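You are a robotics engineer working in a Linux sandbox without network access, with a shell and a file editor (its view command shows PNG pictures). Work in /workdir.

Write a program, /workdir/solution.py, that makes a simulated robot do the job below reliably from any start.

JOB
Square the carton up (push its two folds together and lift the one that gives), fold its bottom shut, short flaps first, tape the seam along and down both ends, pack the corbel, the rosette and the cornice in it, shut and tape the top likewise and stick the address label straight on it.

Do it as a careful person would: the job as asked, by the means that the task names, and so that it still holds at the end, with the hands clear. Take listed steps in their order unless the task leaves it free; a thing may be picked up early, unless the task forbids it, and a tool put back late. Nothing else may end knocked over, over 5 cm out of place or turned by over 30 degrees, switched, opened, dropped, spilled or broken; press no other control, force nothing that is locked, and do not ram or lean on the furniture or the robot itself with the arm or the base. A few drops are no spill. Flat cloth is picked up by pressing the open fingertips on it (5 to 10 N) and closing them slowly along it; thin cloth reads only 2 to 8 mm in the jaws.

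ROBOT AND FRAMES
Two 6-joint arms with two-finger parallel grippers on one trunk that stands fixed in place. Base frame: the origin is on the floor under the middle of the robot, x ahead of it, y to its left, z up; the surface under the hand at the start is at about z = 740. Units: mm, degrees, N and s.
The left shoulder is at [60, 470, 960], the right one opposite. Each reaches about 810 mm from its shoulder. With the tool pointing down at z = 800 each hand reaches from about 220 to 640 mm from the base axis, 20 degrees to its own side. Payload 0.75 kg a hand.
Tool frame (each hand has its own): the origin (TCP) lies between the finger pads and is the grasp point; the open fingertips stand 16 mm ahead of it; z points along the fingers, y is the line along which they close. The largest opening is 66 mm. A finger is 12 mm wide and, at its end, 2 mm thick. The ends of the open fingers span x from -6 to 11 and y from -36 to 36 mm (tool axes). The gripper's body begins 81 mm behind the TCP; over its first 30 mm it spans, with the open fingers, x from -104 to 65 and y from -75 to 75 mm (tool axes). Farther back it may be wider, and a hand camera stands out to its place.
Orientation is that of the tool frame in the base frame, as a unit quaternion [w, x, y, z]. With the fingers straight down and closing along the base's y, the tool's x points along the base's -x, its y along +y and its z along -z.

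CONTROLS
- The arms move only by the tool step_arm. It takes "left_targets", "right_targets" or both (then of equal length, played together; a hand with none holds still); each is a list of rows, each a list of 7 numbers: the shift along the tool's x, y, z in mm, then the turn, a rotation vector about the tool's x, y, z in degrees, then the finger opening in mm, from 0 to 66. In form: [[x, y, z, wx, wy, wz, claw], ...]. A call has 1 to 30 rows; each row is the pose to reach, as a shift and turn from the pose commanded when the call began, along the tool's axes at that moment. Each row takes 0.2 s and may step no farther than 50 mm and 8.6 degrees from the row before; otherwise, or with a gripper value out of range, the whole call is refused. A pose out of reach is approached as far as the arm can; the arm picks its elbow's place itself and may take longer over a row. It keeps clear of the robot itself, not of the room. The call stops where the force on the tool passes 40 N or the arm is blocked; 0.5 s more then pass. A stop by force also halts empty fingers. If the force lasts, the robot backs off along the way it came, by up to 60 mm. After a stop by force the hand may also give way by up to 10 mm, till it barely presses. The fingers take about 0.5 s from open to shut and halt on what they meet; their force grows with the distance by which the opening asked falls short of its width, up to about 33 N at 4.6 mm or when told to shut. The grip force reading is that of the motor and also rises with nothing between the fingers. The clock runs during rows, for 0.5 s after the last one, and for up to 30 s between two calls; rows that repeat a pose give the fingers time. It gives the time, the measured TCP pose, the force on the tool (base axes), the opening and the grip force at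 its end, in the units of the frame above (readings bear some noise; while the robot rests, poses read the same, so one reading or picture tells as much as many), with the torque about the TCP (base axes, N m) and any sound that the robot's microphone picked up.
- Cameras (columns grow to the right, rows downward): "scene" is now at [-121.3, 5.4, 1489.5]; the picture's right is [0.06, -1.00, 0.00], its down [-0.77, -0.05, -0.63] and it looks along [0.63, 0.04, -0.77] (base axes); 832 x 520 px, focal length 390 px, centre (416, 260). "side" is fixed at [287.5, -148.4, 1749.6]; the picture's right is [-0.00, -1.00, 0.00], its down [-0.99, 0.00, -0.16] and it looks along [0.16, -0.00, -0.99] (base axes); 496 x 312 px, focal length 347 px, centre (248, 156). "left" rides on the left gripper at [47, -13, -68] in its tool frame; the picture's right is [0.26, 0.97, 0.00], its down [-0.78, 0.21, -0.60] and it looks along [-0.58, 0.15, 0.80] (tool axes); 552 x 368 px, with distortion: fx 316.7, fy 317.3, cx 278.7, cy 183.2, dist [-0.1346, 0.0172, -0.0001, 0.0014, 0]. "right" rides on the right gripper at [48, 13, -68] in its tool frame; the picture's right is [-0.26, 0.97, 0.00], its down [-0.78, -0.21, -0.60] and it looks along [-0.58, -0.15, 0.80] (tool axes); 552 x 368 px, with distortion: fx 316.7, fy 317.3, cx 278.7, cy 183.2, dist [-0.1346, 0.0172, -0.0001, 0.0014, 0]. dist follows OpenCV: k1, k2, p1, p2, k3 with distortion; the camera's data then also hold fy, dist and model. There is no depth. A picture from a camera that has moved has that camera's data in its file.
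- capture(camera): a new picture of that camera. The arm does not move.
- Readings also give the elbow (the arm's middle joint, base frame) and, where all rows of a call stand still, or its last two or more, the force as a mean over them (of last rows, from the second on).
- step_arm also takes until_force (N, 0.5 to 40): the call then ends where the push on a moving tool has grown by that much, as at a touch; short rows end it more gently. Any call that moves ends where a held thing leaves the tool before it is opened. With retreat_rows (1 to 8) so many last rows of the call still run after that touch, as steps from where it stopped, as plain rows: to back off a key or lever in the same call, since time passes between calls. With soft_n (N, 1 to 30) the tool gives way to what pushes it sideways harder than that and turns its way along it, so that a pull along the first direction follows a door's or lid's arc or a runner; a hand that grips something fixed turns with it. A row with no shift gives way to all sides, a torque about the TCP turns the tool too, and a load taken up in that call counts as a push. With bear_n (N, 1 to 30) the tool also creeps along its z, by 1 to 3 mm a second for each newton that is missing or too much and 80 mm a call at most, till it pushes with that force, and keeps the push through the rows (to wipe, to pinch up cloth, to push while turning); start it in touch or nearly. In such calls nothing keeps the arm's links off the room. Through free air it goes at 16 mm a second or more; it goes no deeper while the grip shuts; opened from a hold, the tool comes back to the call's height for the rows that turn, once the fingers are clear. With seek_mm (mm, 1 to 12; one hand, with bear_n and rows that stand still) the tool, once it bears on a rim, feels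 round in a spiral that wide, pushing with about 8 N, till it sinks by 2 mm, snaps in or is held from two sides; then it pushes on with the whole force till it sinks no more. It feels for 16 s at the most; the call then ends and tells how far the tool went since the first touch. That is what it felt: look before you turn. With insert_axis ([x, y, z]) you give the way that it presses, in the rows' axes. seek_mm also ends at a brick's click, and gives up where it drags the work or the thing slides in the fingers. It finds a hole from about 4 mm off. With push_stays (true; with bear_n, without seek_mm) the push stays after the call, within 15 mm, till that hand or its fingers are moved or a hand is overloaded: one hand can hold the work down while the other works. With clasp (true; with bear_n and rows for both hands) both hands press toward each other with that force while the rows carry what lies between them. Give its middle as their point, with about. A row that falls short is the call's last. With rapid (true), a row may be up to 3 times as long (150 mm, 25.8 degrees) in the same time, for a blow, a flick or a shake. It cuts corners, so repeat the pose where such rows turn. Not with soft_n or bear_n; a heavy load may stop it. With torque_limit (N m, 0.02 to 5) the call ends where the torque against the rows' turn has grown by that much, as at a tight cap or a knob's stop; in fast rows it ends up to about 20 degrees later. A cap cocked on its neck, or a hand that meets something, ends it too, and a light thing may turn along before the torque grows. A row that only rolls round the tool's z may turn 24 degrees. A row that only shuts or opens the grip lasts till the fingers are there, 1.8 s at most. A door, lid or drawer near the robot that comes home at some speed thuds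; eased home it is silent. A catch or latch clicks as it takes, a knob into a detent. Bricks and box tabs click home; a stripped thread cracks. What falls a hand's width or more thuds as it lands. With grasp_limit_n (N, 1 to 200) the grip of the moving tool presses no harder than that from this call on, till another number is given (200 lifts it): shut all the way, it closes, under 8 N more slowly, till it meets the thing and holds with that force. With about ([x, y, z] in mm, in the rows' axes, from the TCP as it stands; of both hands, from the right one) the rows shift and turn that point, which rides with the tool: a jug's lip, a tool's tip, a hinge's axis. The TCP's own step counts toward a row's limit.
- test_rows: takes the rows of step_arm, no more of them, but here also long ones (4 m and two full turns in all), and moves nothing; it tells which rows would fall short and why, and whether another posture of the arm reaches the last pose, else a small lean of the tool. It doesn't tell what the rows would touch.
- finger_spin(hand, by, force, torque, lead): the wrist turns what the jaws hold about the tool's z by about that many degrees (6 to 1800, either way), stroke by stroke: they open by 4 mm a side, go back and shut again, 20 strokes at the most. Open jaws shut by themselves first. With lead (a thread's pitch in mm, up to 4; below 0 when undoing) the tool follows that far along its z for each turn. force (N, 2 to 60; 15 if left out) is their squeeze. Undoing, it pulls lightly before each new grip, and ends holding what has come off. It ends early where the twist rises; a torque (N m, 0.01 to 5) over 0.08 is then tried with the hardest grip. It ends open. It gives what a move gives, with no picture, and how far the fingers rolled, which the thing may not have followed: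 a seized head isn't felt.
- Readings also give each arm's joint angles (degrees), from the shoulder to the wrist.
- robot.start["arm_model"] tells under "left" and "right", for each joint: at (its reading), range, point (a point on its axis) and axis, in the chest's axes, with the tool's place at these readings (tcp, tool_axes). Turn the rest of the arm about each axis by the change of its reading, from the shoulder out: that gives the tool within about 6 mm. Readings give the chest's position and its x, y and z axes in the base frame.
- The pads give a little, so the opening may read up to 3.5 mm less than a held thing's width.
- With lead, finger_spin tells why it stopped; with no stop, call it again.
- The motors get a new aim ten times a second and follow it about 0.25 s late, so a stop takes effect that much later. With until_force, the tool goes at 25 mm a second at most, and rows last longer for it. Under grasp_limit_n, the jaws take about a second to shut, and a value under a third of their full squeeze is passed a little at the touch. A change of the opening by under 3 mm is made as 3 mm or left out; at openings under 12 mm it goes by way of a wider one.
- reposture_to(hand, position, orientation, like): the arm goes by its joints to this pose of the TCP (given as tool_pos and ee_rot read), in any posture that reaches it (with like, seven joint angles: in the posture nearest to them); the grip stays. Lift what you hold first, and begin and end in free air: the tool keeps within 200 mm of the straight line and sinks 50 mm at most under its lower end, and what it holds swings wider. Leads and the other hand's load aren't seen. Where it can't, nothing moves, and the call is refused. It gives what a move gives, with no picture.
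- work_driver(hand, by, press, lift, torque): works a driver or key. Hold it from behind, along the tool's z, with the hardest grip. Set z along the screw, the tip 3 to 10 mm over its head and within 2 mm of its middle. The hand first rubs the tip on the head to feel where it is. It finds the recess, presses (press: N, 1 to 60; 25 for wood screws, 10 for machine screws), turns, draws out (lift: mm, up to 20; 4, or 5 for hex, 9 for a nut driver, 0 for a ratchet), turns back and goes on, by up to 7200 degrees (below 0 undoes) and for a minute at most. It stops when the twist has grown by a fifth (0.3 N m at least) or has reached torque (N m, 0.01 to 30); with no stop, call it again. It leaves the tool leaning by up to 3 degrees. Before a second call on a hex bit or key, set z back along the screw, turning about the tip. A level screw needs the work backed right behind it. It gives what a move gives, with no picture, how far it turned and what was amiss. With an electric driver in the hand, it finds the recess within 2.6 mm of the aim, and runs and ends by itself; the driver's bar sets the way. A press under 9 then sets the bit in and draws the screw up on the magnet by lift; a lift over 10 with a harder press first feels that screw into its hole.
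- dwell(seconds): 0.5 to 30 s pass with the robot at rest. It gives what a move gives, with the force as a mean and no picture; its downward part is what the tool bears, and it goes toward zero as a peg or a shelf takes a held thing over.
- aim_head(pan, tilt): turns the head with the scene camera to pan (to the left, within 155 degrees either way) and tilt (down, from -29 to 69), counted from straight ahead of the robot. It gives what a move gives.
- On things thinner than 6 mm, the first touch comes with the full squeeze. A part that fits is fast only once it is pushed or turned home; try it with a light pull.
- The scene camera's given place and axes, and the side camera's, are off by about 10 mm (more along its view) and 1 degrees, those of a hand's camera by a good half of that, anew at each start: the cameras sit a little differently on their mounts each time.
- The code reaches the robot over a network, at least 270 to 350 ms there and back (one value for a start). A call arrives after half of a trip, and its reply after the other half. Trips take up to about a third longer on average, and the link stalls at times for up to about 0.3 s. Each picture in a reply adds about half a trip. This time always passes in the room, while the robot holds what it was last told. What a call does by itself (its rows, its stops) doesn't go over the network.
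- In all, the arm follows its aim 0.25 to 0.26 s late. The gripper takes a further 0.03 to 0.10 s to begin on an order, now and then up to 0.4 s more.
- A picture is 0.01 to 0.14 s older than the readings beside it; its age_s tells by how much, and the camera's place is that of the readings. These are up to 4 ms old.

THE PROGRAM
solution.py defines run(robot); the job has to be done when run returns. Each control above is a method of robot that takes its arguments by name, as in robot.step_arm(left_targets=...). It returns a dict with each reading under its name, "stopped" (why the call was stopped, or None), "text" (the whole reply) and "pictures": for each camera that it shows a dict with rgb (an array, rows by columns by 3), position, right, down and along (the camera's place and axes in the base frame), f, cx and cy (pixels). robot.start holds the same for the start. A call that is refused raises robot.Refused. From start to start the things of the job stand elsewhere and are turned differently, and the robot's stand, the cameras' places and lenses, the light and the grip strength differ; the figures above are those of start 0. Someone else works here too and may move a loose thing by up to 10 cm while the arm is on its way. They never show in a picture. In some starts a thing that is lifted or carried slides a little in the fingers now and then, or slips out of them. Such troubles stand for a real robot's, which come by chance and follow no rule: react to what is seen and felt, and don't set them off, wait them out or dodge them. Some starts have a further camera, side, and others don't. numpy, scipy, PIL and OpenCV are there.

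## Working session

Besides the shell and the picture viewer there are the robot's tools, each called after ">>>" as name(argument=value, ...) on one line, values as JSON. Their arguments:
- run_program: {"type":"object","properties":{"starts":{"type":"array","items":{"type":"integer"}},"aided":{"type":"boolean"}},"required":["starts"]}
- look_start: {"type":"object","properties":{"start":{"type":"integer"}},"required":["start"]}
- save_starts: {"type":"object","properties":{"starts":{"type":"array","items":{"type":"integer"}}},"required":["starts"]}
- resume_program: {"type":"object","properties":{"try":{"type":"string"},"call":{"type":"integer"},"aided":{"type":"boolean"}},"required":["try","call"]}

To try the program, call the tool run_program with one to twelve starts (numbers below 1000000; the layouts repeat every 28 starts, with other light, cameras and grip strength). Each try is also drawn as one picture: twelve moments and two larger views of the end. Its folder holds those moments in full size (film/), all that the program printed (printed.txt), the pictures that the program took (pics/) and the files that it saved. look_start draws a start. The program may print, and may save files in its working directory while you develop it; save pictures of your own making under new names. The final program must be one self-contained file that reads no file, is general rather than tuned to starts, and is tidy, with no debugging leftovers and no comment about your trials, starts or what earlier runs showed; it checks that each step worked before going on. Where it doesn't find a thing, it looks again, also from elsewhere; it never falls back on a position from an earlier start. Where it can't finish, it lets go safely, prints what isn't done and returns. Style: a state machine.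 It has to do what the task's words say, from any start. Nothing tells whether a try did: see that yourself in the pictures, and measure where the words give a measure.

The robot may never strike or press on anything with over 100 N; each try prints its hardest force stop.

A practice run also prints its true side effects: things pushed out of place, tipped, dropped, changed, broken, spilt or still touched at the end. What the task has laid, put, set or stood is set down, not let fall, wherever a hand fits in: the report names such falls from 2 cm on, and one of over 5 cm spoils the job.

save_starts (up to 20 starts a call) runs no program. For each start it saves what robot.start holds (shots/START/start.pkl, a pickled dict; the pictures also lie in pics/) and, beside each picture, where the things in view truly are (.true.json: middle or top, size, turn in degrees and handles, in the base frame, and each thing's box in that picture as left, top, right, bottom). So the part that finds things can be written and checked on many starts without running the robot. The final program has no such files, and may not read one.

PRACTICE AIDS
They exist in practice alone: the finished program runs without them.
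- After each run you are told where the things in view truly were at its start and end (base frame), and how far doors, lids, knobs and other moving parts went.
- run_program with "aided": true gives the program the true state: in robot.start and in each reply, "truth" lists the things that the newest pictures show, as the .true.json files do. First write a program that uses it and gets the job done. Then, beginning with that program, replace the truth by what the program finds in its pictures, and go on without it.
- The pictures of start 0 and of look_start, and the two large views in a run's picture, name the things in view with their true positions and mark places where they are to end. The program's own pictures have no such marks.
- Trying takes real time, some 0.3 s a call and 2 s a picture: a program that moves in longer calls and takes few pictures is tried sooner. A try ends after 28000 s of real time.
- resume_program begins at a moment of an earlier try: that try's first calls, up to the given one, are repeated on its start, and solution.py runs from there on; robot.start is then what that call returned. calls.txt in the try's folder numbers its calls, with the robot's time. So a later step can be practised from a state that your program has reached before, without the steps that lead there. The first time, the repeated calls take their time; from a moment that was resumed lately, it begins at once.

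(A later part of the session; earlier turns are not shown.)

```bash
cd /workdir; cat src/rig.py; cat tmp/dry.py; cat tmp/w10.py; cat tmp/lib91.py; cat tmp/sub.py
```

```text
SAG = vec(0.0, 1.8, 1.2, 2.5, 1.8, 0.0)
FRICTION = vec(0.12, 0.55, 0.55, 0.25, 0.3, 0.2)
FLEX = vec(0.0, 0.0, 0.6, 5.2, 2.4, 0.0)
STIFFNESS = np.radians(vec(75.0, 130.0, 160.0, 30.0, 60.0, 20.0))


class Trouble(Exception):
    """A step did not work."""


class Arm:
    """One arm: where it is meant to be, what it was told, where it reads, and how its joints give."""

    def __init__(self, hand):
        self.hand = hand
        self.play, self.run, self.nudge = np.zeros(6), np.zeros(6), np.zeros(6)
        self.give = np.c_[SAG, FRICTION, np.zeros((6, 2))]
        self.doubt = np.array([np.diag([(0.3 * s) ** 2, (0.5 * f) ** 2, (0.4 * s) ** 2, 0.04])
                               for s, f in zip(SAG, FRICTION)])
        self.grip, self.load, self.push, self.point = 66.0, 0.0, np.zeros(3), np.zeros(3)
        self.offsets, self.bias, self.cargo = np.zeros(6), np.zeros(6), np.zeros((0, 3))
        self.reading = self.at = self.told = self.want = self.q = self.q_want = self.opening = None

    def read(self, reply):
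        h = self.hand
        self.reading = pose(reply[h + "_tool_pos"], from_quat(reply[h + "_ee_rot"]))
        self.q = np.delete(np.array(reply[h + "_joint angles"], float), 2)
        q = inverse(h, self.reading, self.q)
        if q is not None and np.abs(q - self.q).max() < 1.0:
            self.q = q
        self.at = self.pose_at(self.q) @ inv(forward(h, self.q)[0]) @ self.reading
        self.opening = reply[h + "_opening"]

    def correct(self, offsets, bias):
        """Takes a new estimate of how far the joints are off their readings, and the tool beyond that."""
        before = self.pose_at(self.q), self.pose_at(self.q_want)
        self.offsets, self.bias = offsets, bias
        self.at = self.pose_at(self.q) @ inv(before[0]) @ self.at
        self.want = self.pose_at(self.q_want) @ inv(before[1]) @ self.want

    def slack(self, q):
        """By how much the joints' true angles differ from their readings."""
        return self.offsets - FLEX * jacobian(self.hand, q)[2]

    def pose_at(self, q):
        """The true pose of the tool when the joints read q."""
        return nudged(forward(self.hand, q + self.slack(q))[0], self.bias)

    def joints(self, T, near=None):
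        """What the joints read when the tool truly is at T; None out of reach."""
        T = nudged(T, -self.bias)
        q = posture(self.hand, T) if near is None else inverse(self.hand, T, near)
        return None if q is None else q - self.slack(q - self.offsets)

    def follow(self, path, q):
        """The least margin from the joints' limits and from a straight wrist along a path, and the angles on it."""
        least, angles = 180.0, [q]
        for T in path:
            q = None if q is None else self.joints(T, q)
            if q is None or np.abs(q - angles[-1]).max() > 60 or q[4] * angles[-1][4] < 0:
                return -90.0, angles
            least = min(least, margin(q), abs(q[4]) - 10.0)
            angles.append(q)
        return least, angles

    def rest_here(self, told=None):
        self.told, self.want, self.q_want = self.reading if told is None else told, self.at, self.q.copy()
        self.play[:] = self.run[:] = 0
        self.keep_order()
        self.doubt[:, 3, 3] += (FRICTION + 0.1) ** 2

    def terms(self, q):
        lever = -jacobian(self.hand, q)[2]
        return np.c_[lever, -self.play, lever * self.load, np.ones(6)]

    def lead(self, q):
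        """By how much each joint's command has to differ from its angle."""
        return self.push @ jacobian(self.hand, q, self.point)[:3] / STIFFNESS - (self.terms(q) * self.give).sum(1)

    def keep_order(self, change=0.0):
        q = inverse(self.hand, self.told, self.q_want)
        if q is not None:
            self.nudge = np.clip(q + change - self.q_want - self.lead(self.q_want), -3, 3)

    def check(self, path):
        q = self.q_want
        for T in path:
            q = self.joints(T, q)
            if margin(q) < 0:
                raise Trouble(f"the {self.hand} hand cannot reach {np.round(tip_of(T))}")

    def order(self, T):
        """The command that makes the soft joints come to rest at T."""
        q = self.joints(T, self.q_want)
        dq = q - self.q_want
        self.play = np.clip(self.play + dq / 0.2, -1, 1)
        self.run = np.where(dq * self.run >= 0, self.run + dq, dq)
        self.nudge *= math.exp(-np.abs(dq[:3]).max() / 1.5 - np.abs(dq[3:]).max() / 4.0)
        self.want, self.q_want = T, q
        return forward(self.hand, q + self.lead(q) + self.nudge)[0]

    def learn(self):
        """After a move through free air: a Kalman step on each joint's sag and friction."""
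        q = inverse(self.hand, self.told, self.q)
        if q is None:
            return
        for j, x in enumerate(self.terms(self.q_want)):
            if abs(self.run[j]) > 1.0:
                P = self.doubt[j]
                P[3, 3] += 0.01
                gain = P @ x / (x @ P @ x + (0.03 if j < 3 else 0.1))
                self.give[j] += gain * np.clip(self.q[j] - q[j] - x @ self.give[j], -1.5, 1.5)
                P -= np.outer(gain, x @ P)
        self.give[:, 1] = np.clip(self.give[:, 1], 0.3 * FRICTION, 2.5 * FRICTION)
        self.run[:] = 0
        self.keep_order()

    def bound(self):
        """At rest in free air no joint lies farther than its friction from where its load puts it; the rest is sag."""
        q = inverse(self.hand, self.told, self.q)
        if q is not None:
            off, band = self.q - q - np.delete(self.terms(self.q_want) * self.give, 1, 1).sum(1), self.give[:, 1] + 0.1
            self.give[:, 3] += np.clip(off - np.clip(off, -band, band), -1.5, 1.5)
            self.keep_order()

    def trim(self):
        """Changes the command by the distance between the wanted and the read pose."""
        error = self.q_want - self.q
        error[np.abs(error) < 0.08] = 0
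        play = np.where((error * self.play > 0.5 * np.abs(error)) | (error == 0), self.play, 0.7 * np.sign(error))
        change = 0.9 * error + self.give[:, 1] * (play - self.play)
        self.play = play
        self.keep_order(change)


class Rig:
    """Moves both arms along paths of base-frame poses."""

    def __init__(self, robot):
        self.robot = robot
        self.left, self.right = Arm("left"), Arm("right")
        self.arms = {"left": self.left, "right": self.right}
        self.clock, self.reply, self.sounds = 0.0, None, []
        self.read(robot.start)
        for arm in self.arms.values():
            arm.rest_here()

    def read(self, reply):
        for arm in self.arms.values():
            arm.read(reply)
        self.clock, self.reply = reply["clock"], reply
        self.sounds += [word for line in reply.get("text", "").splitlines() if line.startswith("heard:")
                        for word in line[6:].replace(",", " ").split()]

    def other(self, hand):
        return self.right if hand == "left" else self.left

    def look(self, camera):
        return Camera(self.robot.capture(camera=camera)["pictures"][camera])

    def move(self, left=None, right=None, speed=150.0, grips=None, hold=0, may_stop=False, **options):
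        """Runs through the poses given for each hand (lists of equal length). If it may stop, it tells why it did."""
        paths = {h: [p] if isinstance(p, np.ndarray) else list(p)
                 for h, p in (("left", left), ("right", right)) if p is not None}
        for h, g in (grips or {}).items():
            self.arms[h].grip = g
        step, twist = min(speed * 0.2, 36.0), min(max(speed * 0.045, 2.0), 6.0)
        rows = {h: [] for h in paths}
        for k in range(max(len(p) for p in paths.values())):
            legs = {h: (p[min(k, len(p)) - 1] if k else self.arms[h].want, p[min(k, len(p) - 1)])
                    for h, p in paths.items()}
            n = max(1, math.ceil(max(max(d / step, a / twist) for d, a in (gap(*leg) for leg in legs.values()))))
            for h, leg in legs.items():
                rows[h] += [blend(*leg, (i + 1) / n) for i in range(n)]
        for h in rows:
            self.arms[h].check(rows[h])
            rows[h] += rows[h][-1:] * hold
        count, hitches = len(next(iter(rows.values()))), 0
        while count:
            wants, done = {h: arm.want for h, arm in self.arms.items()}, math.ceil(count / math.ceil(count / 28))
            stop = self.send({h: r[:done] for h, r in rows.items()}, options)
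            if stop and self.harmless(stop) and hitches < 2 and not may_stop:
                done = int(np.argmin([sum(sum(gap(r[k], self.arms[h].at)) for h, r in rows.items()) for k in range(done)]))
                rows, hitches = {h: rows.get(h, [wants[h]] * count) for h in SIDE}, hitches + 1
            elif stop and may_stop:
                return stop
            elif stop:
                raise Trouble(f"a move was stopped ({stop.split(';')[0]})")
            rows, count = {h: r[done:] for h, r in rows.items()}, count - done
        return None

    def harmless(self, stop):
        """Whether a stop only tells of a row that fell short, or of a pinch that eased in a hand that carries nothing."""
        return stop == "out of reach" or "left the tool" in stop and not any(
            arm.load for h, arm in self.arms.items() if h + " hand" in stop)

    def send(self, rows, options):
        orders = {h: [self.arms[h].order(T) for T in r] for h, r in rows.items()}
        jumps = [gap(self.arms[h].told, o[0]) for h, o in orders.items()]
        extra = math.ceil(max(max(d / 48.0, a / 8.3) for d, a in jumps)) - 1
        targets = {}
        for h, o in orders.items():
            arm = self.arms[h]
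            o[:0] = [blend(arm.told, o[0], (i + 1) / (extra + 1)) for i in range(extra)]
            steps = [inv(arm.told) @ T for T in o]
            targets[h + "_targets"] = [[*D[:3, 3].tolist(), *rotvec(D[:3, :3]).tolist(), float(arm.grip)] for D in steps]
        self.read(self.robot.step_arm(**targets, **options))
        stop = self.reply["stopped"]
        for h, o in orders.items():
            arm = self.arms[h]
            if h + " hand out of reach" in self.reply["text"]:
                stop = stop or "out of reach"
                arm.rest_here(forward(h, arm.q + arm.lead(arm.q))[0])
            elif not self.reply["stopped"]:
                arm.told = o[-1]
            elif stop and "row's line" in self.reply["text"]:
                line = [blend(A, B, s) for A, B in zip([arm.told] + o, o) for s in np.linspace(0, 1, 6)]
                arm.rest_here(min(line, key=lambda T: np.dot(gap(T, arm.reading), (1.0, 0.5))))
            else:
                arm.rest_here()
        if stop and "now the measured one" in self.reply["text"]:
            for arm in self.arms.values():
                arm.rest_here()
        return stop

    def settle(self, *hands, within=1.5, rounds=3):
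        """Trims the commands till the hands read where they are meant to be."""
        for _ in range(rounds):
            off = [h for h in hands if np.dot(gap(self.arms[h].at, self.arms[h].want), (1.0, 1.0)) > within + 0.5]
            if not off:
                return
            for h in off:
                self.arms[h].trim()
            self.send({h: [self.arms[h].want] * 2 for h in off}, {})

    def go(self, left=None, right=None, within=1.5, **options):
        """A move through free air that ends where it is meant to."""
        self.move(left, right, **options)
        hands = [h for h, p in (("left", left), ("right", right)) if p is not None]
        for h in hands:
            self.arms[h].learn()
        self.settle(*hands, within=within)

    def touch(self, hand, T, push, reach=12.0):
        """Goes to T and on along the push till the tool stops following; then it bears there with that push."""
        arm, way = self.arms[hand], unit(push)
        arm.push = np.asarray(push, float)
        for beyond in np.arange(0.0, reach + 0.1, 3.0):
            if self.move(**{hand: shifted(T, beyond * way)}, speed=40, hold=1, may_stop=True):
                return True
            lag = (arm.want[:3, 3] - arm.at[:3, 3]) @ way
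            if lag > 1.5:
                play = arm.play.copy()
                arm.order(shifted(arm.want, -lag * way))
                arm.play = play
                self.move(**{hand: arm.want}, may_stop=True)
                return True
        return False

    def press(self, hand, T, force):
        """Feels for the surface under the fingertips at about T, and bears down on it."""
        arm = self.arms[hand]
        self.touch(hand, raised(T, 3), -6 * EZ, 15)
        for push in (force, 0.75 * force, 0.5 * force):
            arm.push = -push * EZ
            if not self.move(**{hand: arm.want}, hold=1, may_stop=True):
                return

    def drag(self, paths, force):
        """Bears down at the first pose of each hand's path and slides along the rest, following the surface."""
        for hand, path in paths.items():
            self.press(hand, path[0], force)
        for k in range(0, len(path) - 1, 4):
            legs = {h: [raised(T, self.arms[h].at[2, 3] - p[k][2, 3]) for T in p[k + 1:k + 5]] for h, p in paths.items()}
            for h, leg in legs.items():
                self.arms[h].push = force * (0.3 * unit((leg[-1] - paths[h][k])[:3, 3] * (1, 1, 0) + 1e-6) - EZ)
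            if self.move(**legs, speed=50, may_stop=True):
                force *= 0.75
        for hand in paths:
            self.arms[hand].push = np.zeros(3)

    def fingers(self, hand, opening, **options):
        self.arms[hand].grip = opening
        self.read(self.robot.step_arm(**{hand + "_targets": [[0.0] * 6 + [float(opening)]] * 2}, **options))
        stop, wants = self.reply["stopped"], (self.left.want, self.right.want)
        if stop and "now the measured one" in self.reply["text"]:
            for arm in self.arms.values():
                arm.rest_here()
            if self.harmless(stop):
                self.move(*wants, hold=1)
        return self.arms[hand].opening
"""Kinematic dry run: exec this, then job=load(mark) or job=synth(...); run(job, state, until)."""
import pickle, traceback, sys, os
exec(open('/workdir/tmp/lib.py').read())
_s=open('/workdir/src/dev.py').read(); exec(_s[_s.index('def plain('):_s.index('def mark(')])
def ints(v): return '(' + ' '.join(str(int(round(x))) for x in v) + ')'
def DEV_gun(*a): pass
def DEV(*a,**k): pass
VERB=[1]; WORST={}
def here(): return ' '.join(f'{f.name}:{f.lineno}' for f in traceback.extract_stack() if f.filename=='<string>' and hasattr(Job,f.name) and f.name!='step')
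def send(self, rows, options):
    info=[]
    for h,r in rows.items():
        a=self.arms[h]; st=0; q4=999; mg=999
        for T in r:
            a.order(T); st=max(st,stretch(a,T)); q4=min(q4,a.q_want[4]); mg=min(mg,margin(a.q_want))
        a.reading=forward(h,a.q_want)[0]; a.at=a.want if not(a.push@JOB[0].rim().vector(1,0,0)<-4.9 and a.load==3 and apply(inv(JOB[0].rim().T)@a.want,a.point)[2]>10) else shifted(a.want,JOB[0].rim().vector(-25,0,0)); a.at=raised(a.at,-12) if a.load==3 and a.push[2]<-4 and apply(inv(JOB[0].rim().T)@a.want,a.point)[0]<-112 else a.at; a.at=shifted(a.at,15*EY) if JOB[0].state=='square_up' and h=='right' and a.push[1]>6.5 else a.at; a.q=a.q_want.copy(); a.told=a.reading; a.opening=a.grip if a.grip else (a.opening if a.load else 0)
        info.append((h,r,st,q4,mg))
    for h,r,st,q4,mg in info:
        a=self.arms[h]; pts=np.vstack([BODY,fingers_at(a.grip),a.cargo])
        o=clearance(np.array([apply(T,pts) for T in (r if len(rows)==1 else r[-1:])]),arm_solids(self.other(h),0.0)).min()
        c=clearance(np.array([apply(T,BODY) for T in r]),JOB[0].eyes.blockers()+[block((JOB[0].ways.edge,1100),(-800,800),(500,TABLE))]).min()
        bad=st>597 or q4<10 or mg<2.5 or o<5 or c<-3
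        if VERB[0]>1 or bad and VERB[0]: print('  ','!' if bad else ' ',h[0],len(r),'tip',ints(tip_of(a.want)),f'st{st:.0f} q4 {q4:.0f} m{mg:.0f} other{o:.0f} body{c:.0f}',here())
    self.clock+=0.2*len(r)+0.9; self.sounds+=['rip']; self.reply={'stopped':None,'text':''}
Rig.send=send
def fingers(self,hand,opening,**k):
    a=self.arms[hand]; a.grip=opening; a.opening=opening or (46.5 if JOB[0].state in ('pack','clear_table') else WIDE[0] if JOB[0].state in ('tape','recover') else 3); return a.opening
WIDE=[24]
Rig.fingers=fingers; Rig.wait=lambda *a:None
def touch(self,hand,T,push,reach=12): self.arms[hand].push=np.asarray(push,float); self.move(**{hand:T}); return True
Rig.touch=touch
Eyes.glance=lambda self,s:None; Eyes.spot=lambda self,name,q=0.48,widely=True: widely or name!="label"; Eyes.label_shows=lambda self:True
JOB=[None]
Rig.settle=lambda *a,**k:None
def fresh(e):
    if 'left joints' in e.errors: return
    n=Eyes(e.rig); k=slice(0,6); n.P[k,k]=e.P[k,k]; n.errors['scene']=e.errors['scene']; e.P,e.slot,e.errors=n.P,n.slot,n.errors
    for a in e.rig.arms.values(): a.offsets=np.zeros(6)
def load(f):
    job=unplain(pickle.load(open(f,'rb'))[0],{}); JOB[0]=job; job.rig.sounds=[]; job.rig.reply={}
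    for k,v in (('upright',False),('folded',0),('flaps_bent',False),('gun_shelved',True),('doubts',[]),('carried',None),('failed',None),('gun_home',None),('gun_hold',None),('packed',[])): job.__dict__.setdefault(k,v)
    job.__dict__.setdefault('turned',180*job.__dict__.pop('upright',0)); job.__dict__.setdefault('feeder',job.eyes.places.get('label'))
    fresh(job.eyes); job.failures=Counter(); job.visits=Counter()
    return job
def run(job,until=None,most=30):
    for _ in range(most):
        if job.state in (None,until) or not hasattr(job,job.state): break
        t=job.rig.clock; s=job.state
        try: job.state=getattr(job,job.state)()
        except Trouble as e: print('TROUBLE',e,[f'{f.name}:{f.lineno}' for f in traceback.extract_tb(e.__traceback__)[1:]]); return False
        if VERB[0]>1: print('==',s,f'{job.rig.clock-t:.0f}s')
    return True

TT=Job.tape_tint; Job.tape_tint=lambda self,spots: np.ones(len(spots))
from w8 import *
import time
Rig.read=lambda *a:None
def synth(k, base='/workdir/runs/080_start0/mark_0013.pkl'):
    job=load(base); T=truth(k)
    for h in SIDE: job.eyes.errors[h]=np.zeros(6); job.rig.arms[h].correct(np.zeros(6),np.zeros(6))
    job.ways.edge={0:240,15:240,23:240,26:240,27:240,1:290,8:290,14:290,22:340}.get(k,190); job.ways.back=job.ways.edge+465
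    for n in ITEMS:
        t=T.get(n)
        if t: job.eyes.places[n]=placed(*t['centre'][:2],740,t['yaw']); job.ways.back=max(job.ways.back,t['centre'][0]+70)
        else: job.eyes.places[n]=placed(*SLOT[n],DECK,90)
    t=T.get('carton')
    if t: job.eyes.places['carton']=placed(*(vec(*t['centre'][:2])+75*vec(*cs(t['yaw']))),740,t['yaw']+90)
    else: job.eyes.places['carton']=placed(job.ways.edge+200,-215,740,0)
    t=T['address label']; job.eyes.places['label']=placed(*t['centre'][:2],815,t['yaw'])
    t=T.get('red tape gun')
    job.eyes.places['gun']=job.gun_home=pose(vec(*t['centre'][:2],769),turn(EZ,t['yaw']))@pose(vec(140.5,-49.5,0)) if t else placed(713,-528,769,14) if k==22 else placed(job.ways.edge+348,-565,769,2)
    return job
def take(self,name,g):
    print('  take',name,g.hand,'sh',g.shift,'a',g.askew,'l',g.lean,'t',g.tilt,end=';') if self.state=='clear_table' and (g.cost>3) else 0; return _take(self,name,g)
_take=Job.take; Job.take=take
_dn=Job.shove
def dn(self,name): print('  SHOVE',name,end=';'); return _dn(self,name)
Job.shove=dn
if __name__=='__main__':
  for k in map(int,sys.argv[2:]) if len(sys.argv)>2 else range(28):
    t=time.time(); print('###',k,end=' '); job=synth(k); VERB[0]=int(os.environ.get('V',0)); run(job,sys.argv[1]); print(f'{time.time()-t:.0f}s')
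import sys, json, glob, re
sys.path.insert(0,'/workdir/tmp')
exec(''.join(open(f'/workdir/src/{n}.py').read() for n in 'kin cam space fit shapes rig eyes ways job job2 job3'.split()))
from PIL import Image, ImageDraw
from pics import table
np.set_printoptions(precision=1, suppress=True, linewidth=200)
def cam_of(p):
    j=json.load(open(p[:-4]+'.json')); j['rgb']=np.asarray(Image.open(p).convert('RGB')); return Camera(j)
def states(d):
    return [(float(m[1]), m[2]) for m in (re.match(r'\s*(\d+) s: (.*)', l) for l in open(d+'/printed.txt')) if m]
def pics_in(d,a,b):
    caps,ps=table(d); return [(n,t,p) for (n,t),p in zip(caps,ps) if a<=t<=b]
def sub(f,a,b,c=1):
    f='/workdir/src/'+f+'.py'; s=open(f).read()
    assert s.count(a)>=1 and (c==0 or s.count(a)==1),(f,s.count(a),a)
    open(f,'w').write(s.replace(a,b))
```

```bash
cd /workdir; cat runs/091_start1034/printed.txt | head -40; head -c 600 runs/091_start1034/calls.txt; echo; ls runs/091_start1034 runs/087_start42 | head -60; grep -n "" runs/087_start42/log.txt | sed -n 1,5p; grep -n "trouble" runs/087_start42/log.txt | head; sed -n 296,316p runs/087_start42/calls.txt
```

```text
    0 s: survey
   34 s: clear table
   75 s: clear table
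  110 s: clear table
  152 s: clear table
  152 s: lay out
  195 s: lay out
  238 s: lay out
  248 s: square up
  305 s: wedge
  336 s: stand up
  371 s: crease first
  418 s: crease second
  446 s: fold long
  501 s: tape
  664 s: trouble: a move was stopped (stopped in row 19 (right hand): the held thing left the tool)
  664 s: recover
  692 s: refold
  749 s: tape
  839 s: trouble: a move was stopped (stopped in row 6 (right hand): the arm was blocked)
  839 s: recover
  965 s: trouble: cannot find the gun
  965 s: recover
 1001 s: trouble: cannot make out the carton
 1001 s: recover
 1023 s: trouble: cannot make out the carton
 1023 s: recover
 1030 s: trouble: cannot make out the carton
 1030 s: give up
Not done: the work stopped at the step 'tape'; that and the later steps are left.
1 4.7 s step_arm
2 7.8 s step_arm
3 9.2 s aim_head
4 9.5 s capture
5 15.4 s aim_head
6 19.8 s step_arm
7 20.1 s capture
8 26.3 s step_arm
9 29.4 s step_arm
10 29.8 s capture
11 34.3 s step_arm
12 34.6 s capture
13 42.0 s step_arm
14 42.3 s capture
15 44.8 s step_arm
16 46.0 s step_arm
17 47.2 s step_arm
18 47.5 s capture
19 49.3 s step_arm
20 50.5 s step_arm
21 51.7 s step_arm
22 53.0 s step_arm
23 54.8 s step_arm
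24 56.7 s step_arm
25 58.2 s step_arm
26 63.2 s step_arm
27 64.6 s step_arm
28 65.8 s step_arm
29 67.1 s step_arm
30 68.3 s step_arm
31 69.7 s step_arm
32 72.0 s step_arm
33 73.8 s s
runs/087_start42:
calls.txt
eye_0004.pkl
eye_0007.pkl
eye_0010.pkl
eye_0012.pkl
eye_0015.pkl
eye_0018.pkl
eye_0032.pkl
eye_0035.pkl
eye_0037.pkl
eye_0051.pkl
eye_0054.pkl
eye_0056.pkl
eye_0069.pkl
eye_0074.pkl
eye_0096.pkl
eye_0099.pkl
eye_0102.pkl
eye_0127.pkl
eye_0135.pkl
eye_0140.pkl
eye_0143.pkl
eye_0159.pkl
eye_0178.pkl
eye_0196.pkl
eye_0201.pkl
eye_0230.pkl
eye_0236.pkl
eye_0250.pkl
eye_0251.pkl
eye_0255.pkl
eye_0265.pkl
eye_0268.pkl
eye_0280.pkl
eye_0283.pkl
eye_0286.pkl
eye_0294.pkl
eye_0319.pkl
eye_0321.pkl
eye_0323.pkl
eye_0325.pkl
eye_0327.pkl
eye_0330.pkl
eye_0333.pkl
eye_0336.pkl
eye_0348.pkl
eye_0350.pkl
eye_0352.pkl
eye_0354.pkl
eye_0356.pkl
eye_0359.pkl
eye_0362.pkl
eye_0365.pkl
eye_0377.pkl
eye_0379.pkl
eye_0381.pkl
eye_0383.pkl
eye_0385.pkl
eye_0388.pkl
1:  4 s carton ok q0.90 n141 at(455 -224 740) h-3 tw(6 -2 -8 0 0 0) err(6 0 0) 1
2:  4 s gun ok q0.77 n60 at(626 -518 769) h7 tw(-1 1 1 0 0 0) err(7 4 0) -0
3:  4 s cornice ok q0.87 n54 at(459 122 740) h43 tw(1 0 -1 0 0 0) err(2 1 0) -0
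4:  4 s rosette ok q0.90 n24 at(624 -4 740) h-6 tw(0 0 0 0 0 0) err(2 3 0) 2
5:  4 s corbel ok q0.79 n33 at(386 21 740) h-174 tw(0 1 -1 0 0 4) err(2 1 0) 2
296 582.8 s step_arm
297 584.3 s step_arm
298 585.7 s step_arm
299 587.2 s step_arm
300 589.3 s step_arm
301 595.5 s step_arm
302 598.0 s step_arm
303 602.2 s step_arm
304 606.1 s step_arm
305 612.3 s step_arm
306 618.0 s step_arm
307 623.5 s step_arm
308 623.8 s capture
309 624.4 s capture
310 624.9 s capture
311 626.4 s dwell
312 627.7 s step_arm
313 629.3 s step_arm
314 631.0 s step_arm
315 635.3 s step_arm
316 639.2 s step_arm
```

```bash
cd /workdir; cat src/dev.py; cat mk.sh; cat src/fit.py
```

```text
import pickle, os, time, sys, glob, traceback
from PIL import Image, ImageDraw
np.set_printoptions(precision=1, suppress=True, linewidth=200)
_LOG = open('log.txt', 'w')
def say(*a):
    print(*a, file=_LOG, flush=True)
def ints(v): return '(' + ' '.join(str(int(round(x))) for x in v) + ')'

def quat(R):
    x, y, z, w = Rotation.from_matrix(R).as_quat()
    return [float(w), float(x), float(y), float(z)]
_read = Arm.read
def read_logged(self, reply):
    _read(self, reply); self.force = np.array(reply[self.hand + "_ft_force"])
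Arm.read = read_logged
Rig.wait = lambda self, seconds: self.read(self.robot.dwell(seconds=seconds))

class Spy:
    """Counts calls and keeps the newest truth."""
    def __init__(self, robot, n=0):
        self.r, self.n, self.start, self.Refused = robot, n, robot.start, robot.Refused
        self.truth = {}
        self.note(robot.start)
    def note(self, rep):
        for t in rep.get('truth') or []:
            self.truth[t['name']] = dict(t, n=self.n)
    def __getattr__(self, name):
        def f(**kw):
            self.n += 1
            rep = getattr(self.r, name)(**kw)
            self.note(rep)
            if rep.get('stopped'): say('   STOP', self.n, [l[:95] for l in rep['text'].split('\n') if 'stopped' in l], where())
            for l in rep['text'].split('\n'):
                if 'sound' in l or 'heard' in l and 'rip' not in l or 'short' in l: say('   ', self.n, l[:200], where())
            return rep
        return f
def where():
    return ' '.join(f'{f.name}:{f.lineno}' for f in traceback.extract_stack() if JOB0 < f.lineno < JOB1 and f.filename == HERE and f.name != 'step')
HERE = where.__code__.co_filename
_src = open(HERE).read().split('\n')
JOB0 = [i for i, l in enumerate(_src) if l.startswith('HEIGHT = ')][0]; JOB1 = [i for i, l in enumerate(_src) if l.startswith('import pickle, os')][0]

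def carton_state(spy):
    t = spy.truth
    c = t.get('carton', {})
    s = f"c{ints(c.get('centre',[]))} y{c.get('yaw')} t{c.get('tilt')}{'' if c.get('n')==spy.n else '?'} "
    k = 'carton left wall'
    if k in t: s += f"L={t[k]['now']:.0f}{'' if t[k]['n']==spy.n else '?'} "
    for e in ('bottom', 'top'):
        s += e[0] + '['
        for w in ('left', 'right', 'front', 'back'):
            k = f'carton {w} {e} flap'
            s += (f"{t[k]['now']:.0f}{'' if t[k]['n']==spy.n else '?'} " if k in t else '- ')
        s = s[:-1] + '] '
    if 'address label' in t and LABELLOG: a=t['address label']; s=f"label{ints(a['centre'])} y{a['yaw']} t{a['tilt']} {a['foot_top_z']}{'' if a['n']==spy.n else '?'} "+s[:24]
    return s
LABELLOG=[]
def show(rig, tag, cams=('scene',)):
    for c in cams: rig.look(c)
    say(f'#{rig.robot.n} {tag}:', carton_state(rig.robot), '|', *[f"{h[0]} e{ints(a.at[:3,3]-a.want[:3,3])} F{ints(a.force)}" for h, a in rig.arms.items()])

def true_place(spy, name, T, shape):
    t = spy.truth; key = {'gun': 'red tape gun', 'label': 'address label', 'address': 'address label'}.get(name, name)
    if key not in t: return None
    a = t[key]; old = '' if a['n'] == spy.n else '?'
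    if name == 'carton':
        if shape is FLAT: return vec(*(vec(*a['centre'][:2]) + 75 * vec(*cs(a['yaw']))), 740), wrap(a['yaw'] + 90 - heading_of(T)), old
        b = t.get('carton back wall')
        if b is None: return None
        return (vec(*a['centre']) + b['centre']) / 2, wrap(a['yaw'] - heading_of(T), 180), old + ('' if b['n'] == spy.n else '?')
    if name == 'gun': G = gun_true(spy, T); return G[:3, 3], gap(G, T)[1], old
    return vec(*a['centre'][:2], a['foot_top_z'][0] + (key == 'address label')), wrap(a['yaw'] - heading_of(T), 90 if name == 'rosette' else 360), old

_fit, _spot, _glance = Eyes.fit, Eyes.spot, Eyes.glance
OV = {}
def fit_logged(self, name, *a):
    f = _fit(self, name, *a)
    if not a or f.quality > OV['fit'].quality + 0.05: OV['fit'] = f
    return f
def spot_logged(self, name, *a, **k):
    before = self.places[name]; ok = _spot(self, name, *a, **k); f = OV['fit']; T = self.places[name]; spy = self.rig.robot
    tr = true_place(spy, name, T, self.shapes[name])
    if len(f.outline.local) > 5:
        say(f"  {spy.n} {self.source[0]} {name} {'ok' if ok else 'NO'} q{f.quality:.2f} n{f.count:.0f} at{ints(T[:3,3])} h{heading_of(T):.0f} tw{ints(f.twist)}" + (f" err{ints(T[:3,3]-tr[0])} {-tr[1]:.0f}{tr[2]}" if tr else '') + (' ' + carton_state(spy) if name == 'carton' and self.shapes[name] is not FLAT else ''))
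        d = ImageDraw.Draw(OV['im']); o = f.outline
        o.place(T if ok else f.T); off, s, sh = f.view.edges(o, f.shape, 2)
        for p, k, e in zip(o.pixels + .5, s, off): d.rectangle([p[0]-.5, p[1]-.5, p[0]+.4, p[1]+.4], fill=((0, 255, 0) if ok else (255, 255, 0)) if k > .4 and abs(e) < 1.5 else (255, 0, 0))
        OV['im'].save(OV['name'], quality=90)
    return ok
def glance_logged(self, source):
    _glance(self, source)
    OV['im'] = Image.fromarray((255 * (self.view.camera.rgb / 255.) ** 0.7).astype(np.uint8)); OV['name'] = f'ov_{self.rig.robot.n:04d}_{source}.jpg'
    OV['im'].save(OV['name'], quality=90)
    pickle.dump((plain(self, {}), self.view.camera.__dict__, self.view.free > 0, self.rig.robot.truth), open(f'eye_{self.rig.robot.n:04d}.pkl', 'wb'))
Eyes.fit, Eyes.spot, Eyes.glance = fit_logged, spot_logged, glance_logged

def plain(o, memo):
    for k, v in globals().items():
        if v is o and isinstance(o, (Shape, Solid)): return ('__global', k)
    if isinstance(o, dict): return {k: plain(v, memo) for k, v in o.items()}
    if isinstance(o, list): return [plain(v, memo) for v in o]
    if type(o).__name__ in ('Spy', 'View', 'Fake'): return None
    if type(o).__name__ in globals() and hasattr(o, '__dict__'):
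        if id(o) in memo: return ('__ref', id(o))
        memo[id(o)] = 1
        return ('__obj', type(o).__name__, id(o), {k: plain(v, memo) for k, v in o.__dict__.items() if k != 'reply'})
    return o
def unplain(o, memo):
    if isinstance(o, dict): return {k: unplain(v, memo) for k, v in o.items()}
    if isinstance(o, list): return [unplain(v, memo) for v in o]
    if isinstance(o, tuple) and o and isinstance(o[0], str):
        if o[0] == '__global': return globals()[o[1]]
        if o[0] == '__ref': return memo[o[1]]
        if o[0] == '__obj':
            x = memo[o[2]] = object.__new__(globals()[o[1]]); x.__dict__.update(unplain(o[3], memo)); return x
    return o
def mark(job, name=None):
    n = job.rig.robot.n
    pickle.dump((plain(job, {}), job.rig.robot.truth), open(f'mark_{n:04d}.pkl', 'wb'))
    say(f'== {n} t{job.rig.clock:.0f} {name or job.state}'); print('==', n, job.state, file=_TR, flush=True)
def resume(robot, spec=None):
    """Finds the mark that matches the moment at which the program is started."""
    st = robot.start; found = []
    for f in sorted(glob.glob(f'/workdir/runs/{spec or "*"}*/mark_0*.pkl'))[::-1]:
        p, truth = pickle.load(open(f, 'rb')); r = p[3]['rig'][3]
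        if abs(r['clock'] - st['clock']) < 4 and all(np.abs(r[h][3]['reading'][:3, 3] - st[h + '_tool_pos']).max() < 1.0 for h in SIDE):
            found.append((abs(r['clock'] - st['clock']), -len(found), f, p, truth))
    _, _, f, p, truth = min(found, key=lambda x: (round(x[0], 1), -x[1]))
    job = unplain(p, {}); job.rig.robot = Spy(robot, int(f[-8:-4])); job.rig.robot.truth = {**truth, **job.rig.robot.truth}
    new = Job(Spy(robot))
    if 'left joints' not in job.eyes.errors:
        e, n = job.eyes, new.eyes; k = slice(0, 6); n.P[k, k] = e.P[k, k]; n.errors['scene'] = e.errors['scene']; e.P, e.slot, e.errors = n.P, n.slot, n.errors
        for h in SIDE: job.rig.arms[h].offsets = np.zeros(6); job.rig.arms[h].bias = np.zeros(6); e.mounts[h] = shifted(e.mounts[h], vec(1.7, -0.8 * SIDE[h], -4.4))
    job.__dict__.setdefault('turned', 180 * job.__dict__.pop('upright', 0)); job.__dict__.setdefault('feeder', job.eyes.places.get('label'))
    for a, b in ((job, new), (job.left, new.left), (job.right, new.right), (job.eyes, new.eyes), (job.ways, new.ways), (job.rig, new.rig)):
        for k, v in b.__dict__.items(): a.__dict__.setdefault(k, v)
    job.failures, job.visits = Counter(), Counter()
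    job.rig.read(st); say('resumed', f); return job
def drive(robot, until=None, spec=None, most=80, state=None):
    job = resume(robot, spec) if robot.start['clock'] > 1 else Job(Spy(robot))
    JOBS[:] = [job]; job.state = state or job.state
    for _ in range(most):
        if job.state in (None, until) or not hasattr(job, job.state) or sum(job.failures.values()) > PATIENCE[0]: break
        job.step(); job.rig.wait(0.5); mark(job)
    say('END', job.state, dict(job.failures), job.doubts)
    say('bias', *[f'{h} {job.eyes.errors[h].round(1)}' for h in ('scene', 'left joints', 'right joints')], 'cpu', round(time.process_time()))
    return job
_take = Job.take
def take_logged(self, name, g):
    say('  take', name, g.hand, 'end', g.end, 'shift', g.shift, 'askew', g.askew, 'lean', g.lean, 'tilt', g.tilt); r = _take(self, name, g)
    say('  opening', self.rig.arms[g.hand].opening); return r
Job.take = take_logged
_touch = Rig.touch
def touch_logged(self, hand, T, push, *a, **k):
    r = _touch(self, hand, T, push, *a, **k); arm = self.arms[hand]
    say('  touch', self.robot.n, hand, r, 'at-T', ints(arm.at[:3, 3] - T[:3, 3]), 'tip', ints(tip_of(arm.at)), 'bias', ints(arm.bias), 'F', ints(arm.force)); return r
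Rig.touch = touch_logged
def gun_true(spy, guess):
    from scipy.optimize import least_squares
    t = spy.truth['red tape gun']; c = vec(*t['centre']); d = vec(*t['handles'][0]) - c
    def res(w):
        Rm = guess[:3, :3] @ from_rotvec(w); a = Rm[:, 0]
        return np.r_[Rm @ vec(-93.7, -17.7, 0) - d, 2 * (math.degrees(math.acos(np.clip(Rm[2, 2], -1, 1))) - t['tilt']),
                     2 * math.hypot(a[0], a[1]) * wrap(math.degrees(math.atan2(a[1], a[0])) - t['yaw']) * (abs(a[2]) < 0.9), 0.01 * w]
    return pose(c, guess[:3, :3] @ from_rotvec(least_squares(res, np.zeros(3)).x)) @ pose(vec(140.5, -49.5, 0))
TRACE = {}
JOBS = []
_TR = open('trace.txt', 'w')
_move, _fingers, _settle = Rig.move, Rig.fingers, Rig.settle
def traced(rig, hands, extra=''):
    names = [f.name for f in traceback.extract_stack()]
    if not JOBS: return
    cams = [c for k, c in TRACE.items() if k in names and not {'transit', 'touch', 'rest', 'settle'} & set(names)]
    job = JOBS[0]; F = inv(job.rim().T) if 'carton' in job.eyes.places and job.state not in ('recover', 'survey', 'clear_table', 'lay_out', 'square_up', 'reopen', 'wedge', 'take_label') else np.eye(4)
    sounds = ' '.join(l[6:].strip() for l in rig.reply.get('text', '').split('\n') if l.startswith('heard:'))
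    for c in cams[0] if cams else (): rig.look(c)
    out = []
    for h in hands:
        a = rig.arms[h]; p = a.point if a.point.any() else 16 * EZ
        out.append(f"{h[0]} w{ints(apply(F, apply(a.want, p)))} e{ints(F[:3,:3] @ (apply(a.at, p) - apply(a.want, p)))} P{ints(F[:3,:3] @ a.push)} F{ints(F[:3,:3] @ a.force)} o{a.opening:.0f}")
    state = carton_state(rig.robot) if cams and cams[0] else ''
    if state and job.right.point.any() and 'red tape gun' in rig.robot.truth:
        R = job.right; G = gun_true(rig.robot, R.at @ inv(job.gun_hold)); k = F @ G; g = inv(G) @ R.at
        state = f"true{ints(k[:3,3])} psi{math.degrees(math.atan2(k[0,0],-k[2,0])):.0f} hold{ints(g[:3,3])}{ints(rotvec(g[:3,:3]@aim(180).T))} " + state[:22]
    print(rig.robot.n, ' '.join(where().split()[-2:]), extra, *out, sounds, state, file=_TR, flush=True)
def move_logged(self, left=None, right=None, *a, **k):
    r = _move(self, left, right, *a, **k); traced(self, [h for h, p in (('left', left), ('right', right)) if p is not None], 'STOP' if r else ''); return r
def fingers_logged(self, hand, *a, **k):
    r = _fingers(self, hand, *a, **k); traced(self, [hand], f'op{r}'); return r
def settle_logged(self, *hands, **k):
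    n = self.robot.n; _settle(self, *hands, **k)
    if self.robot.n > n: traced(self, hands, 'settled')
Rig.move, Rig.fingers, Rig.settle = move_logged, fingers_logged, settle_logged

_tint = Job.tape_tint
def tint_logged(job, spots):
    r = _tint(job, spots); say('  tint', job.eyes.source, ' '.join(f'{100*x:.0f}' for x in r)); return r
Job.tape_tint = tint_logged
PATIENCE = [3]
def report_logged(job, e):
    for c in ('left', 'right', 'scene'): job.rig.look(c)
    say('  end', job.rig.robot.n, carton_state(job.rig.robot))
    say('TROUBLE', job.rig.robot.n, job.state, repr(e), ' '.join(f'{f.name}:{f.lineno}' for f in traceback.extract_tb(e.__traceback__)[1:]))
Job.report = report_logged
#!/bin/bash
# experiment build: library + job + dev harness + stdin
cd /workdir; cat src/kin.py src/cam.py src/space.py src/fit.py src/shapes.py src/rig.py src/eyes.py src/ways.py src/job.py src/job2.py src/job3.py src/dev.py - > solution.py; python3 -m py_compile solution.py


class Solid:
    """A convex body between two polygons with the same number of corners."""

    def __init__(self, base, top):
        self.base, self.top = np.array(base, float), np.array(top, float)
        k = len(self.base)
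        i, j = np.arange(k), (np.arange(k) + 1) % k
        self.corners = P = np.vstack([self.base, self.top])
        normals = np.vstack([np.cross(P[k + j] - P[i], P[k + i] - P[j])]
                            + [np.cross(Q[i], Q[j]).sum(0) for Q in (self.base - P[0], self.top - P[k])])
        anchors = P[np.r_[i, 0, k]]
        outward = np.sign(((anchors - P.mean(0)) * normals).sum(1))
        self.normals = normals * (outward / np.linalg.norm(normals, axis=1))[:, None]
        self.offsets = (self.normals * anchors).sum(1)
        self.edges = np.vstack([np.c_[i, j, i, 0 * i + k], np.c_[k + i, k + j, i, 0 * i + k + 1], np.c_[j, k + j, i, j]])

    def moved(self, T):
        return Solid(apply(T, self.base), apply(T, self.top))

    def holds(self, points):
        return (points @ self.normals.T < self.offsets).all(1)

    def hit(self, eye, rays):
        """At which multiple of each ray it enters the body; infinite where it misses."""
        slope = rays @ self.normals.T
        t = (self.offsets - self.normals @ eye) / np.where(np.abs(slope) < 1e-9, 1e-9, slope)
        enter, leave = np.where(slope < 0, t, 0).max(1), np.where(slope < 0, np.inf, t).min(1)
        return np.where(enter < leave, enter, np.inf)


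def block(x, y, z):
    return Solid(*[[(x[0], y[0], h), (x[1], y[0], h), (x[1], y[1], h), (x[0], y[1], h)] for h in z])


def drum(x, y, radius, z, sides=20):
    return Solid(*[[(x + radius * cs(a)[0], y + radius * cs(a)[1], h) for a in np.arange(sides) * 360 / sides] for h in z])


def rod(a, b, radius):
    z = unit(b - a)
    x = unit(np.cross(z, (0.01, 0.02, 1.0)))
    return drum(0, 0, radius, (-radius / 2, np.linalg.norm(b - a) + radius / 2), 6).moved(pose(a, np.c_[x, np.cross(z, x), z]))


def nearest(solids, eye, rays):
    return np.min([s.hit(eye, rays) for s in solids] + [np.full(len(rays), np.inf)], axis=0)


class Shape:
    """Solids, and the mix of the logarithms of red, green and blue in which they stand out.

    inner weighs the edges inside the outline, doubt those on it where the colours step the wrong way.
    """

    def __init__(self, solids, paint, inner=0.5, doubt=0.0):
        self.solids, self.paint, self.inner, self.doubt = solids, np.float32(paint), inner, doubt

    def at(self, T):
        return [s.moved(T) for s in self.solids]


class Outline:
    """Points on the edges of a shape that a camera sees, with how they move as the shape does."""

    def __init__(self, camera, shape, T, blockers=(), spacing=4.0, most=450):
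        eye = apply(inv(T), camera.T[:3, 3])
        pixel = max(np.linalg.norm(s.corners.mean(0) - eye) for s in shape.solids) / camera.f[0]
        points, along, outward, creased = [], [], [], []
        for s in shape.solids:
            facing = s.normals @ eye > s.offsets
            for a, b, f, g in s.edges:
                crease = facing[f] and facing[g] and s.normals[f] @ s.normals[g] < 0.6
                d = s.corners[b] - s.corners[a]
                n = round(np.linalg.norm(d) / (spacing * pixel))
                if n and (facing[f] != facing[g] or crease):
                    side = unit(np.cross(d, s.corners[a] - eye))
                    line = s.corners[a] + np.outer((np.arange(n) + 0.5) / n, d)
                    lean = (s.normals[f] - s.normals[g]) * 0.8
                    points.append(line)
                    creased.append(crease & ~np.any([o.holds(line + k * lean) for o in shape.solids for k in (-1, 1)], 0))
                    along += [unit(d)] * n
                    outward += [side * np.sign(side @ (s.corners[a] - s.corners.mean(0)))] * n
        P, along, outward, creased = np.vstack(points), np.array(along), np.array(outward), np.concatenate(creased)
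        rays = P - eye
        far = np.linalg.norm(rays, axis=1)
        seen = (nearest(shape.solids, eye, rays) > 1 - 0.8 / far) & (apply(inv(camera.T) @ T, P)[:, 2] > 25)
        seen &= nearest(blockers, camera.T[:3, 3], rays @ T[:3, :3].T) > 1
        close = nearest(shape.solids, eye, rays + outward * (far * 0.3 / camera.f[0])[:, None])
        beyond = nearest(shape.solids, eye, rays + outward * (far * 3.0 / camera.f[0])[:, None])
        outer = np.isinf(close) & np.isinf(beyond)
        clear = np.minimum(np.abs(close - 1), np.abs(beyond - 1)) * far > 6
        seen &= outer | ((shape.inner > 0) & (clear | creased))
        keep = np.flatnonzero(seen)
        keep = keep[::max(1, math.ceil(len(keep) / most))]
        self.camera, self.local, self.outer = camera, P[keep], outer[keep]
        self.along, self.outward = along[keep], outward[keep]
        self.weight = np.where(self.outer, 1.0, shape.inner)
        self.place(T)

    def place(self, T):
        P = apply(T, self.local)
        self.pixels = self.camera.project(P)
        flow = np.stack([self.camera.project(P + e) - self.pixels for e in np.eye(3)], -1)
        tangent, out = [np.einsum("nij,nj->ni", flow, v @ T[:3, :3].T) for v in (self.along, self.outward)]
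        self.tangent = tangent / (np.linalg.norm(tangent, axis=1)[:, None] + 1e-9)
        normal = self.tangent[:, ::-1] * (1, -1)
        self.normal = normal * np.sign((normal * out).sum(1))[:, None]
        self.flow = np.concatenate([flow, np.radians(np.cross((P - T[:3, 3])[:, None], flow))], -1)


class View:
    """A picture made ready for finding edges in it, with the parts masked that the robot hides."""

    TURNS = 16

    def __init__(self, camera, hiding=()):
        self.camera, self.soft = camera, 0.03 if camera.dist.any() else 0.045
        self.log = cv2.GaussianBlur(np.log(camera.rgb.astype(np.float32) + 12), (0, 0), 0.8)
        self.grey = self.log @ np.float32([0.33, 0.34, 0.33])
        h, w = self.grey.shape
        grid = np.stack(np.meshgrid(np.arange(1.5, w, 4), np.arange(1.5, h, 4)), -1)
        free = np.isinf(nearest(hiding, camera.T[:3, 3], camera.rays(grid))).reshape(grid.shape[:2])
        free = cv2.resize(free.astype(np.uint8), (w, h), interpolation=cv2.INTER_NEAREST)
        self.free = cv2.erode(free, np.ones((5, 5), np.uint8), borderValue=0).astype(np.float32)
        self.maps = {}

    @staticmethod
    def at(image, pixels):
        uv = pixels.astype(np.float32)
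        return cv2.remap(image, uv[..., 0], uv[..., 1], cv2.INTER_LINEAR)

    def responses(self, paint, reach):
        """For each direction of an outer, then of an inner edge: how near such an edge each pixel is."""
        key = (paint.tobytes(), reach)
        if key not in self.maps:
            if any(k[0] != key[0] for k in self.maps):
                self.maps.clear()
            layers, hidden = [], np.uint8(self.free == 0)
            for image, signed in ((self.log @ paint, True), (self.grey, False)):
                size, angle = cv2.cartToPolar(*(cv2.Sobel(image, cv2.CV_32F, *d, scale=-0.125) for d in ((1, 0), (0, 1))))
                strength = np.uint8(255 * size ** 2 / (size ** 2 + self.soft ** 2) * self.free)
                angle = np.uint8(angle * (255.9 / math.tau))
                for k in range(self.TURNS if signed else self.TURNS // 2):
                    cosine = np.cos((np.arange(256) / 256 - k / self.TURNS) * math.tau)
                    table = np.uint8(255 * np.clip((cosine if signed else np.abs(cosine)) * 6 - 4.7, 0, 1))
                    r = cv2.multiply(strength, cv2.LUT(angle, table), scale=1 / 255)
                    r = cv2.blur(cv2.dilate(r, np.ones((reach, reach), np.uint8)), (reach, reach))
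                    layers.append(cv2.copyTo(hidden * np.uint8(76), hidden, r))
            self.maps[key] = np.array(layers)
        return self.maps[key]

    def scores(self, outline, paint, twists, reach):
        maps = self.responses(paint, reach)
        some = slice(None, None, max(1, len(outline.local) // 110))
        normal, weight = outline.normal[some], outline.weight[some]
        layer = np.rint(np.arctan2(normal[:, 1], normal[:, 0]) / math.tau * self.TURNS).astype(int) % self.TURNS
        layer = np.where(outline.outer[some], layer, self.TURNS + layer % (self.TURNS // 2))
        u, v = [np.clip(outline.pixels[some, i] + 0.5 + twists @ outline.flow[some, i].T, 0, maps.shape[2 - i] - 1).astype(int)
                for i in (0, 1)]
        return maps[layer, v, u] @ weight / (255 * weight.sum())

    def edges(self, outline, shape, reach):
        """The offset of the best edge along each point's normal, its strength, and whether the point shows."""
        steps = np.arange(-reach - 3, reach + 3.1, 0.5)
        line = outline.pixels[:, None] + outline.normal[:, None] * steps[:, None]
        profile = sum(self.at(self.log, line + k * outline.tangent[:, None]) for k in (-1.5, 0, 1.5)) / 3
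        slope = np.linalg.norm(profile[:, 2:] - profile[:, :-2], axis=2)[:, 3:-3] / math.sqrt(3)
        step = (profile[:, :-8] - profile[:, 8:]) @ shape.paint
        gate = np.where(outline.outer[:, None], np.clip(step / 0.12, shape.doubt, 1), 1.0)
        peak = (slope[:, 1:-1] >= slope[:, :-2]) & (slope[:, 1:-1] > slope[:, 2:])
        strength = (gate * slope ** 2 / (slope ** 2 + self.soft ** 2))[:, 1:-1] * peak
        rows = np.arange(len(slope))
        k = np.argmax(strength * np.exp(-(steps[5:-5] / reach) ** 2), axis=1)
        a, b, c = (slope[rows, k + i] for i in range(3))
        offset = steps[5 + k] + 0.25 * np.clip((a - c) / np.minimum(a - 2 * b + c, -1e-6), -1, 1)
        shows = self.at(self.free, outline.pixels[:, None])[:, 0] > 0.5
        return offset, strength[rows, k] * shows, shows


class Fit:
    """Where a shape appears in a view, given a guess and the covariance of the twist by which that is off."""

    def __init__(self, view, shape, guess, spread, blockers=(), draws=3000):
        self.view, self.shape, self.guess, self.spread = view, shape, guess, spread
        self.twist, self.known, self.quality, self.count, self.score = np.zeros(6), np.zeros((6, 6)), 0.0, 0.0, 0.0
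        for width, share in ((1.3, 1.0), (0.5, 0.4)):
            self.outline = Outline(view.camera, shape, nudged(guess, self.twist), blockers)
            if len(self.outline.local) > 5:
                starts = self.search(int(draws * share), width) + [self.twist]
                self.score, self.twist, self.known, self.quality, self.count = max(map(self.refine, starts), key=lambda r: r[0])
        self.T = nudged(guess, self.twist)

    def search(self, draws, width):
        """A few different twists that lay the outline on edges of the picture."""
        rng, root = np.random.default_rng(0), np.linalg.cholesky(self.spread)
        z, z0 = rng.normal(size=(draws, 6)) * width, np.linalg.solve(root, self.twist)
        for reach, jitter in ((7, 0.3), (5, 0.15), (3, 0.0)):
            score = self.view.scores(self.outline, self.shape.paint, z @ root.T, reach) - 0.004 * ((z + z0) ** 2).sum(1)
            z = z[np.argsort(-score)[:max(1, draws // 40)]]
            if jitter:
                z = np.vstack([z] + [z + rng.normal(size=z.shape) * jitter * width * f for f in np.linspace(0.2, 1, 20)])
        starts = []
        for twist in z @ root.T + self.twist:
            if len(starts) < 2 and all(np.abs(self.outline.flow @ (twist - t)).mean() > 3 for t in starts):
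                starts.append(twist)
        return starts

    def refine(self, twist):
        o, prior = self.outline, np.linalg.inv(self.spread)
        for reach in (6, 4, 3, 2):
            o.place(nudged(self.guess, twist))
            offset, strength, shows = self.view.edges(o, self.shape, reach)
            J, change = np.einsum("ni,nij->nj", o.normal, o.flow), np.zeros(6)
            for scale in (0.6, 0.4, 0.3):
                miss = offset - J @ change
                w = o.weight * strength / (1 + (miss / (scale * reach)) ** 2) ** 2
                w *= min(1.0, 40.0 / (w.sum() + 1e-6))
                known = J.T @ (J * w[:, None])
                change = np.linalg.solve(known + prior, J.T @ (w * offset) - prior @ twist)
            twist = twist + change
        found = (o.weight * strength * np.exp(-((offset - J @ change) / 1.3) ** 2)).sum()
        shown = (o.weight * shows).sum()
        score = (found + 0.3 * (o.weight.sum() - shown)) / o.weight.sum() - 0.004 * twist @ prior @ twist
        return score, twist, known, found / max(shown, 1.0), found
```

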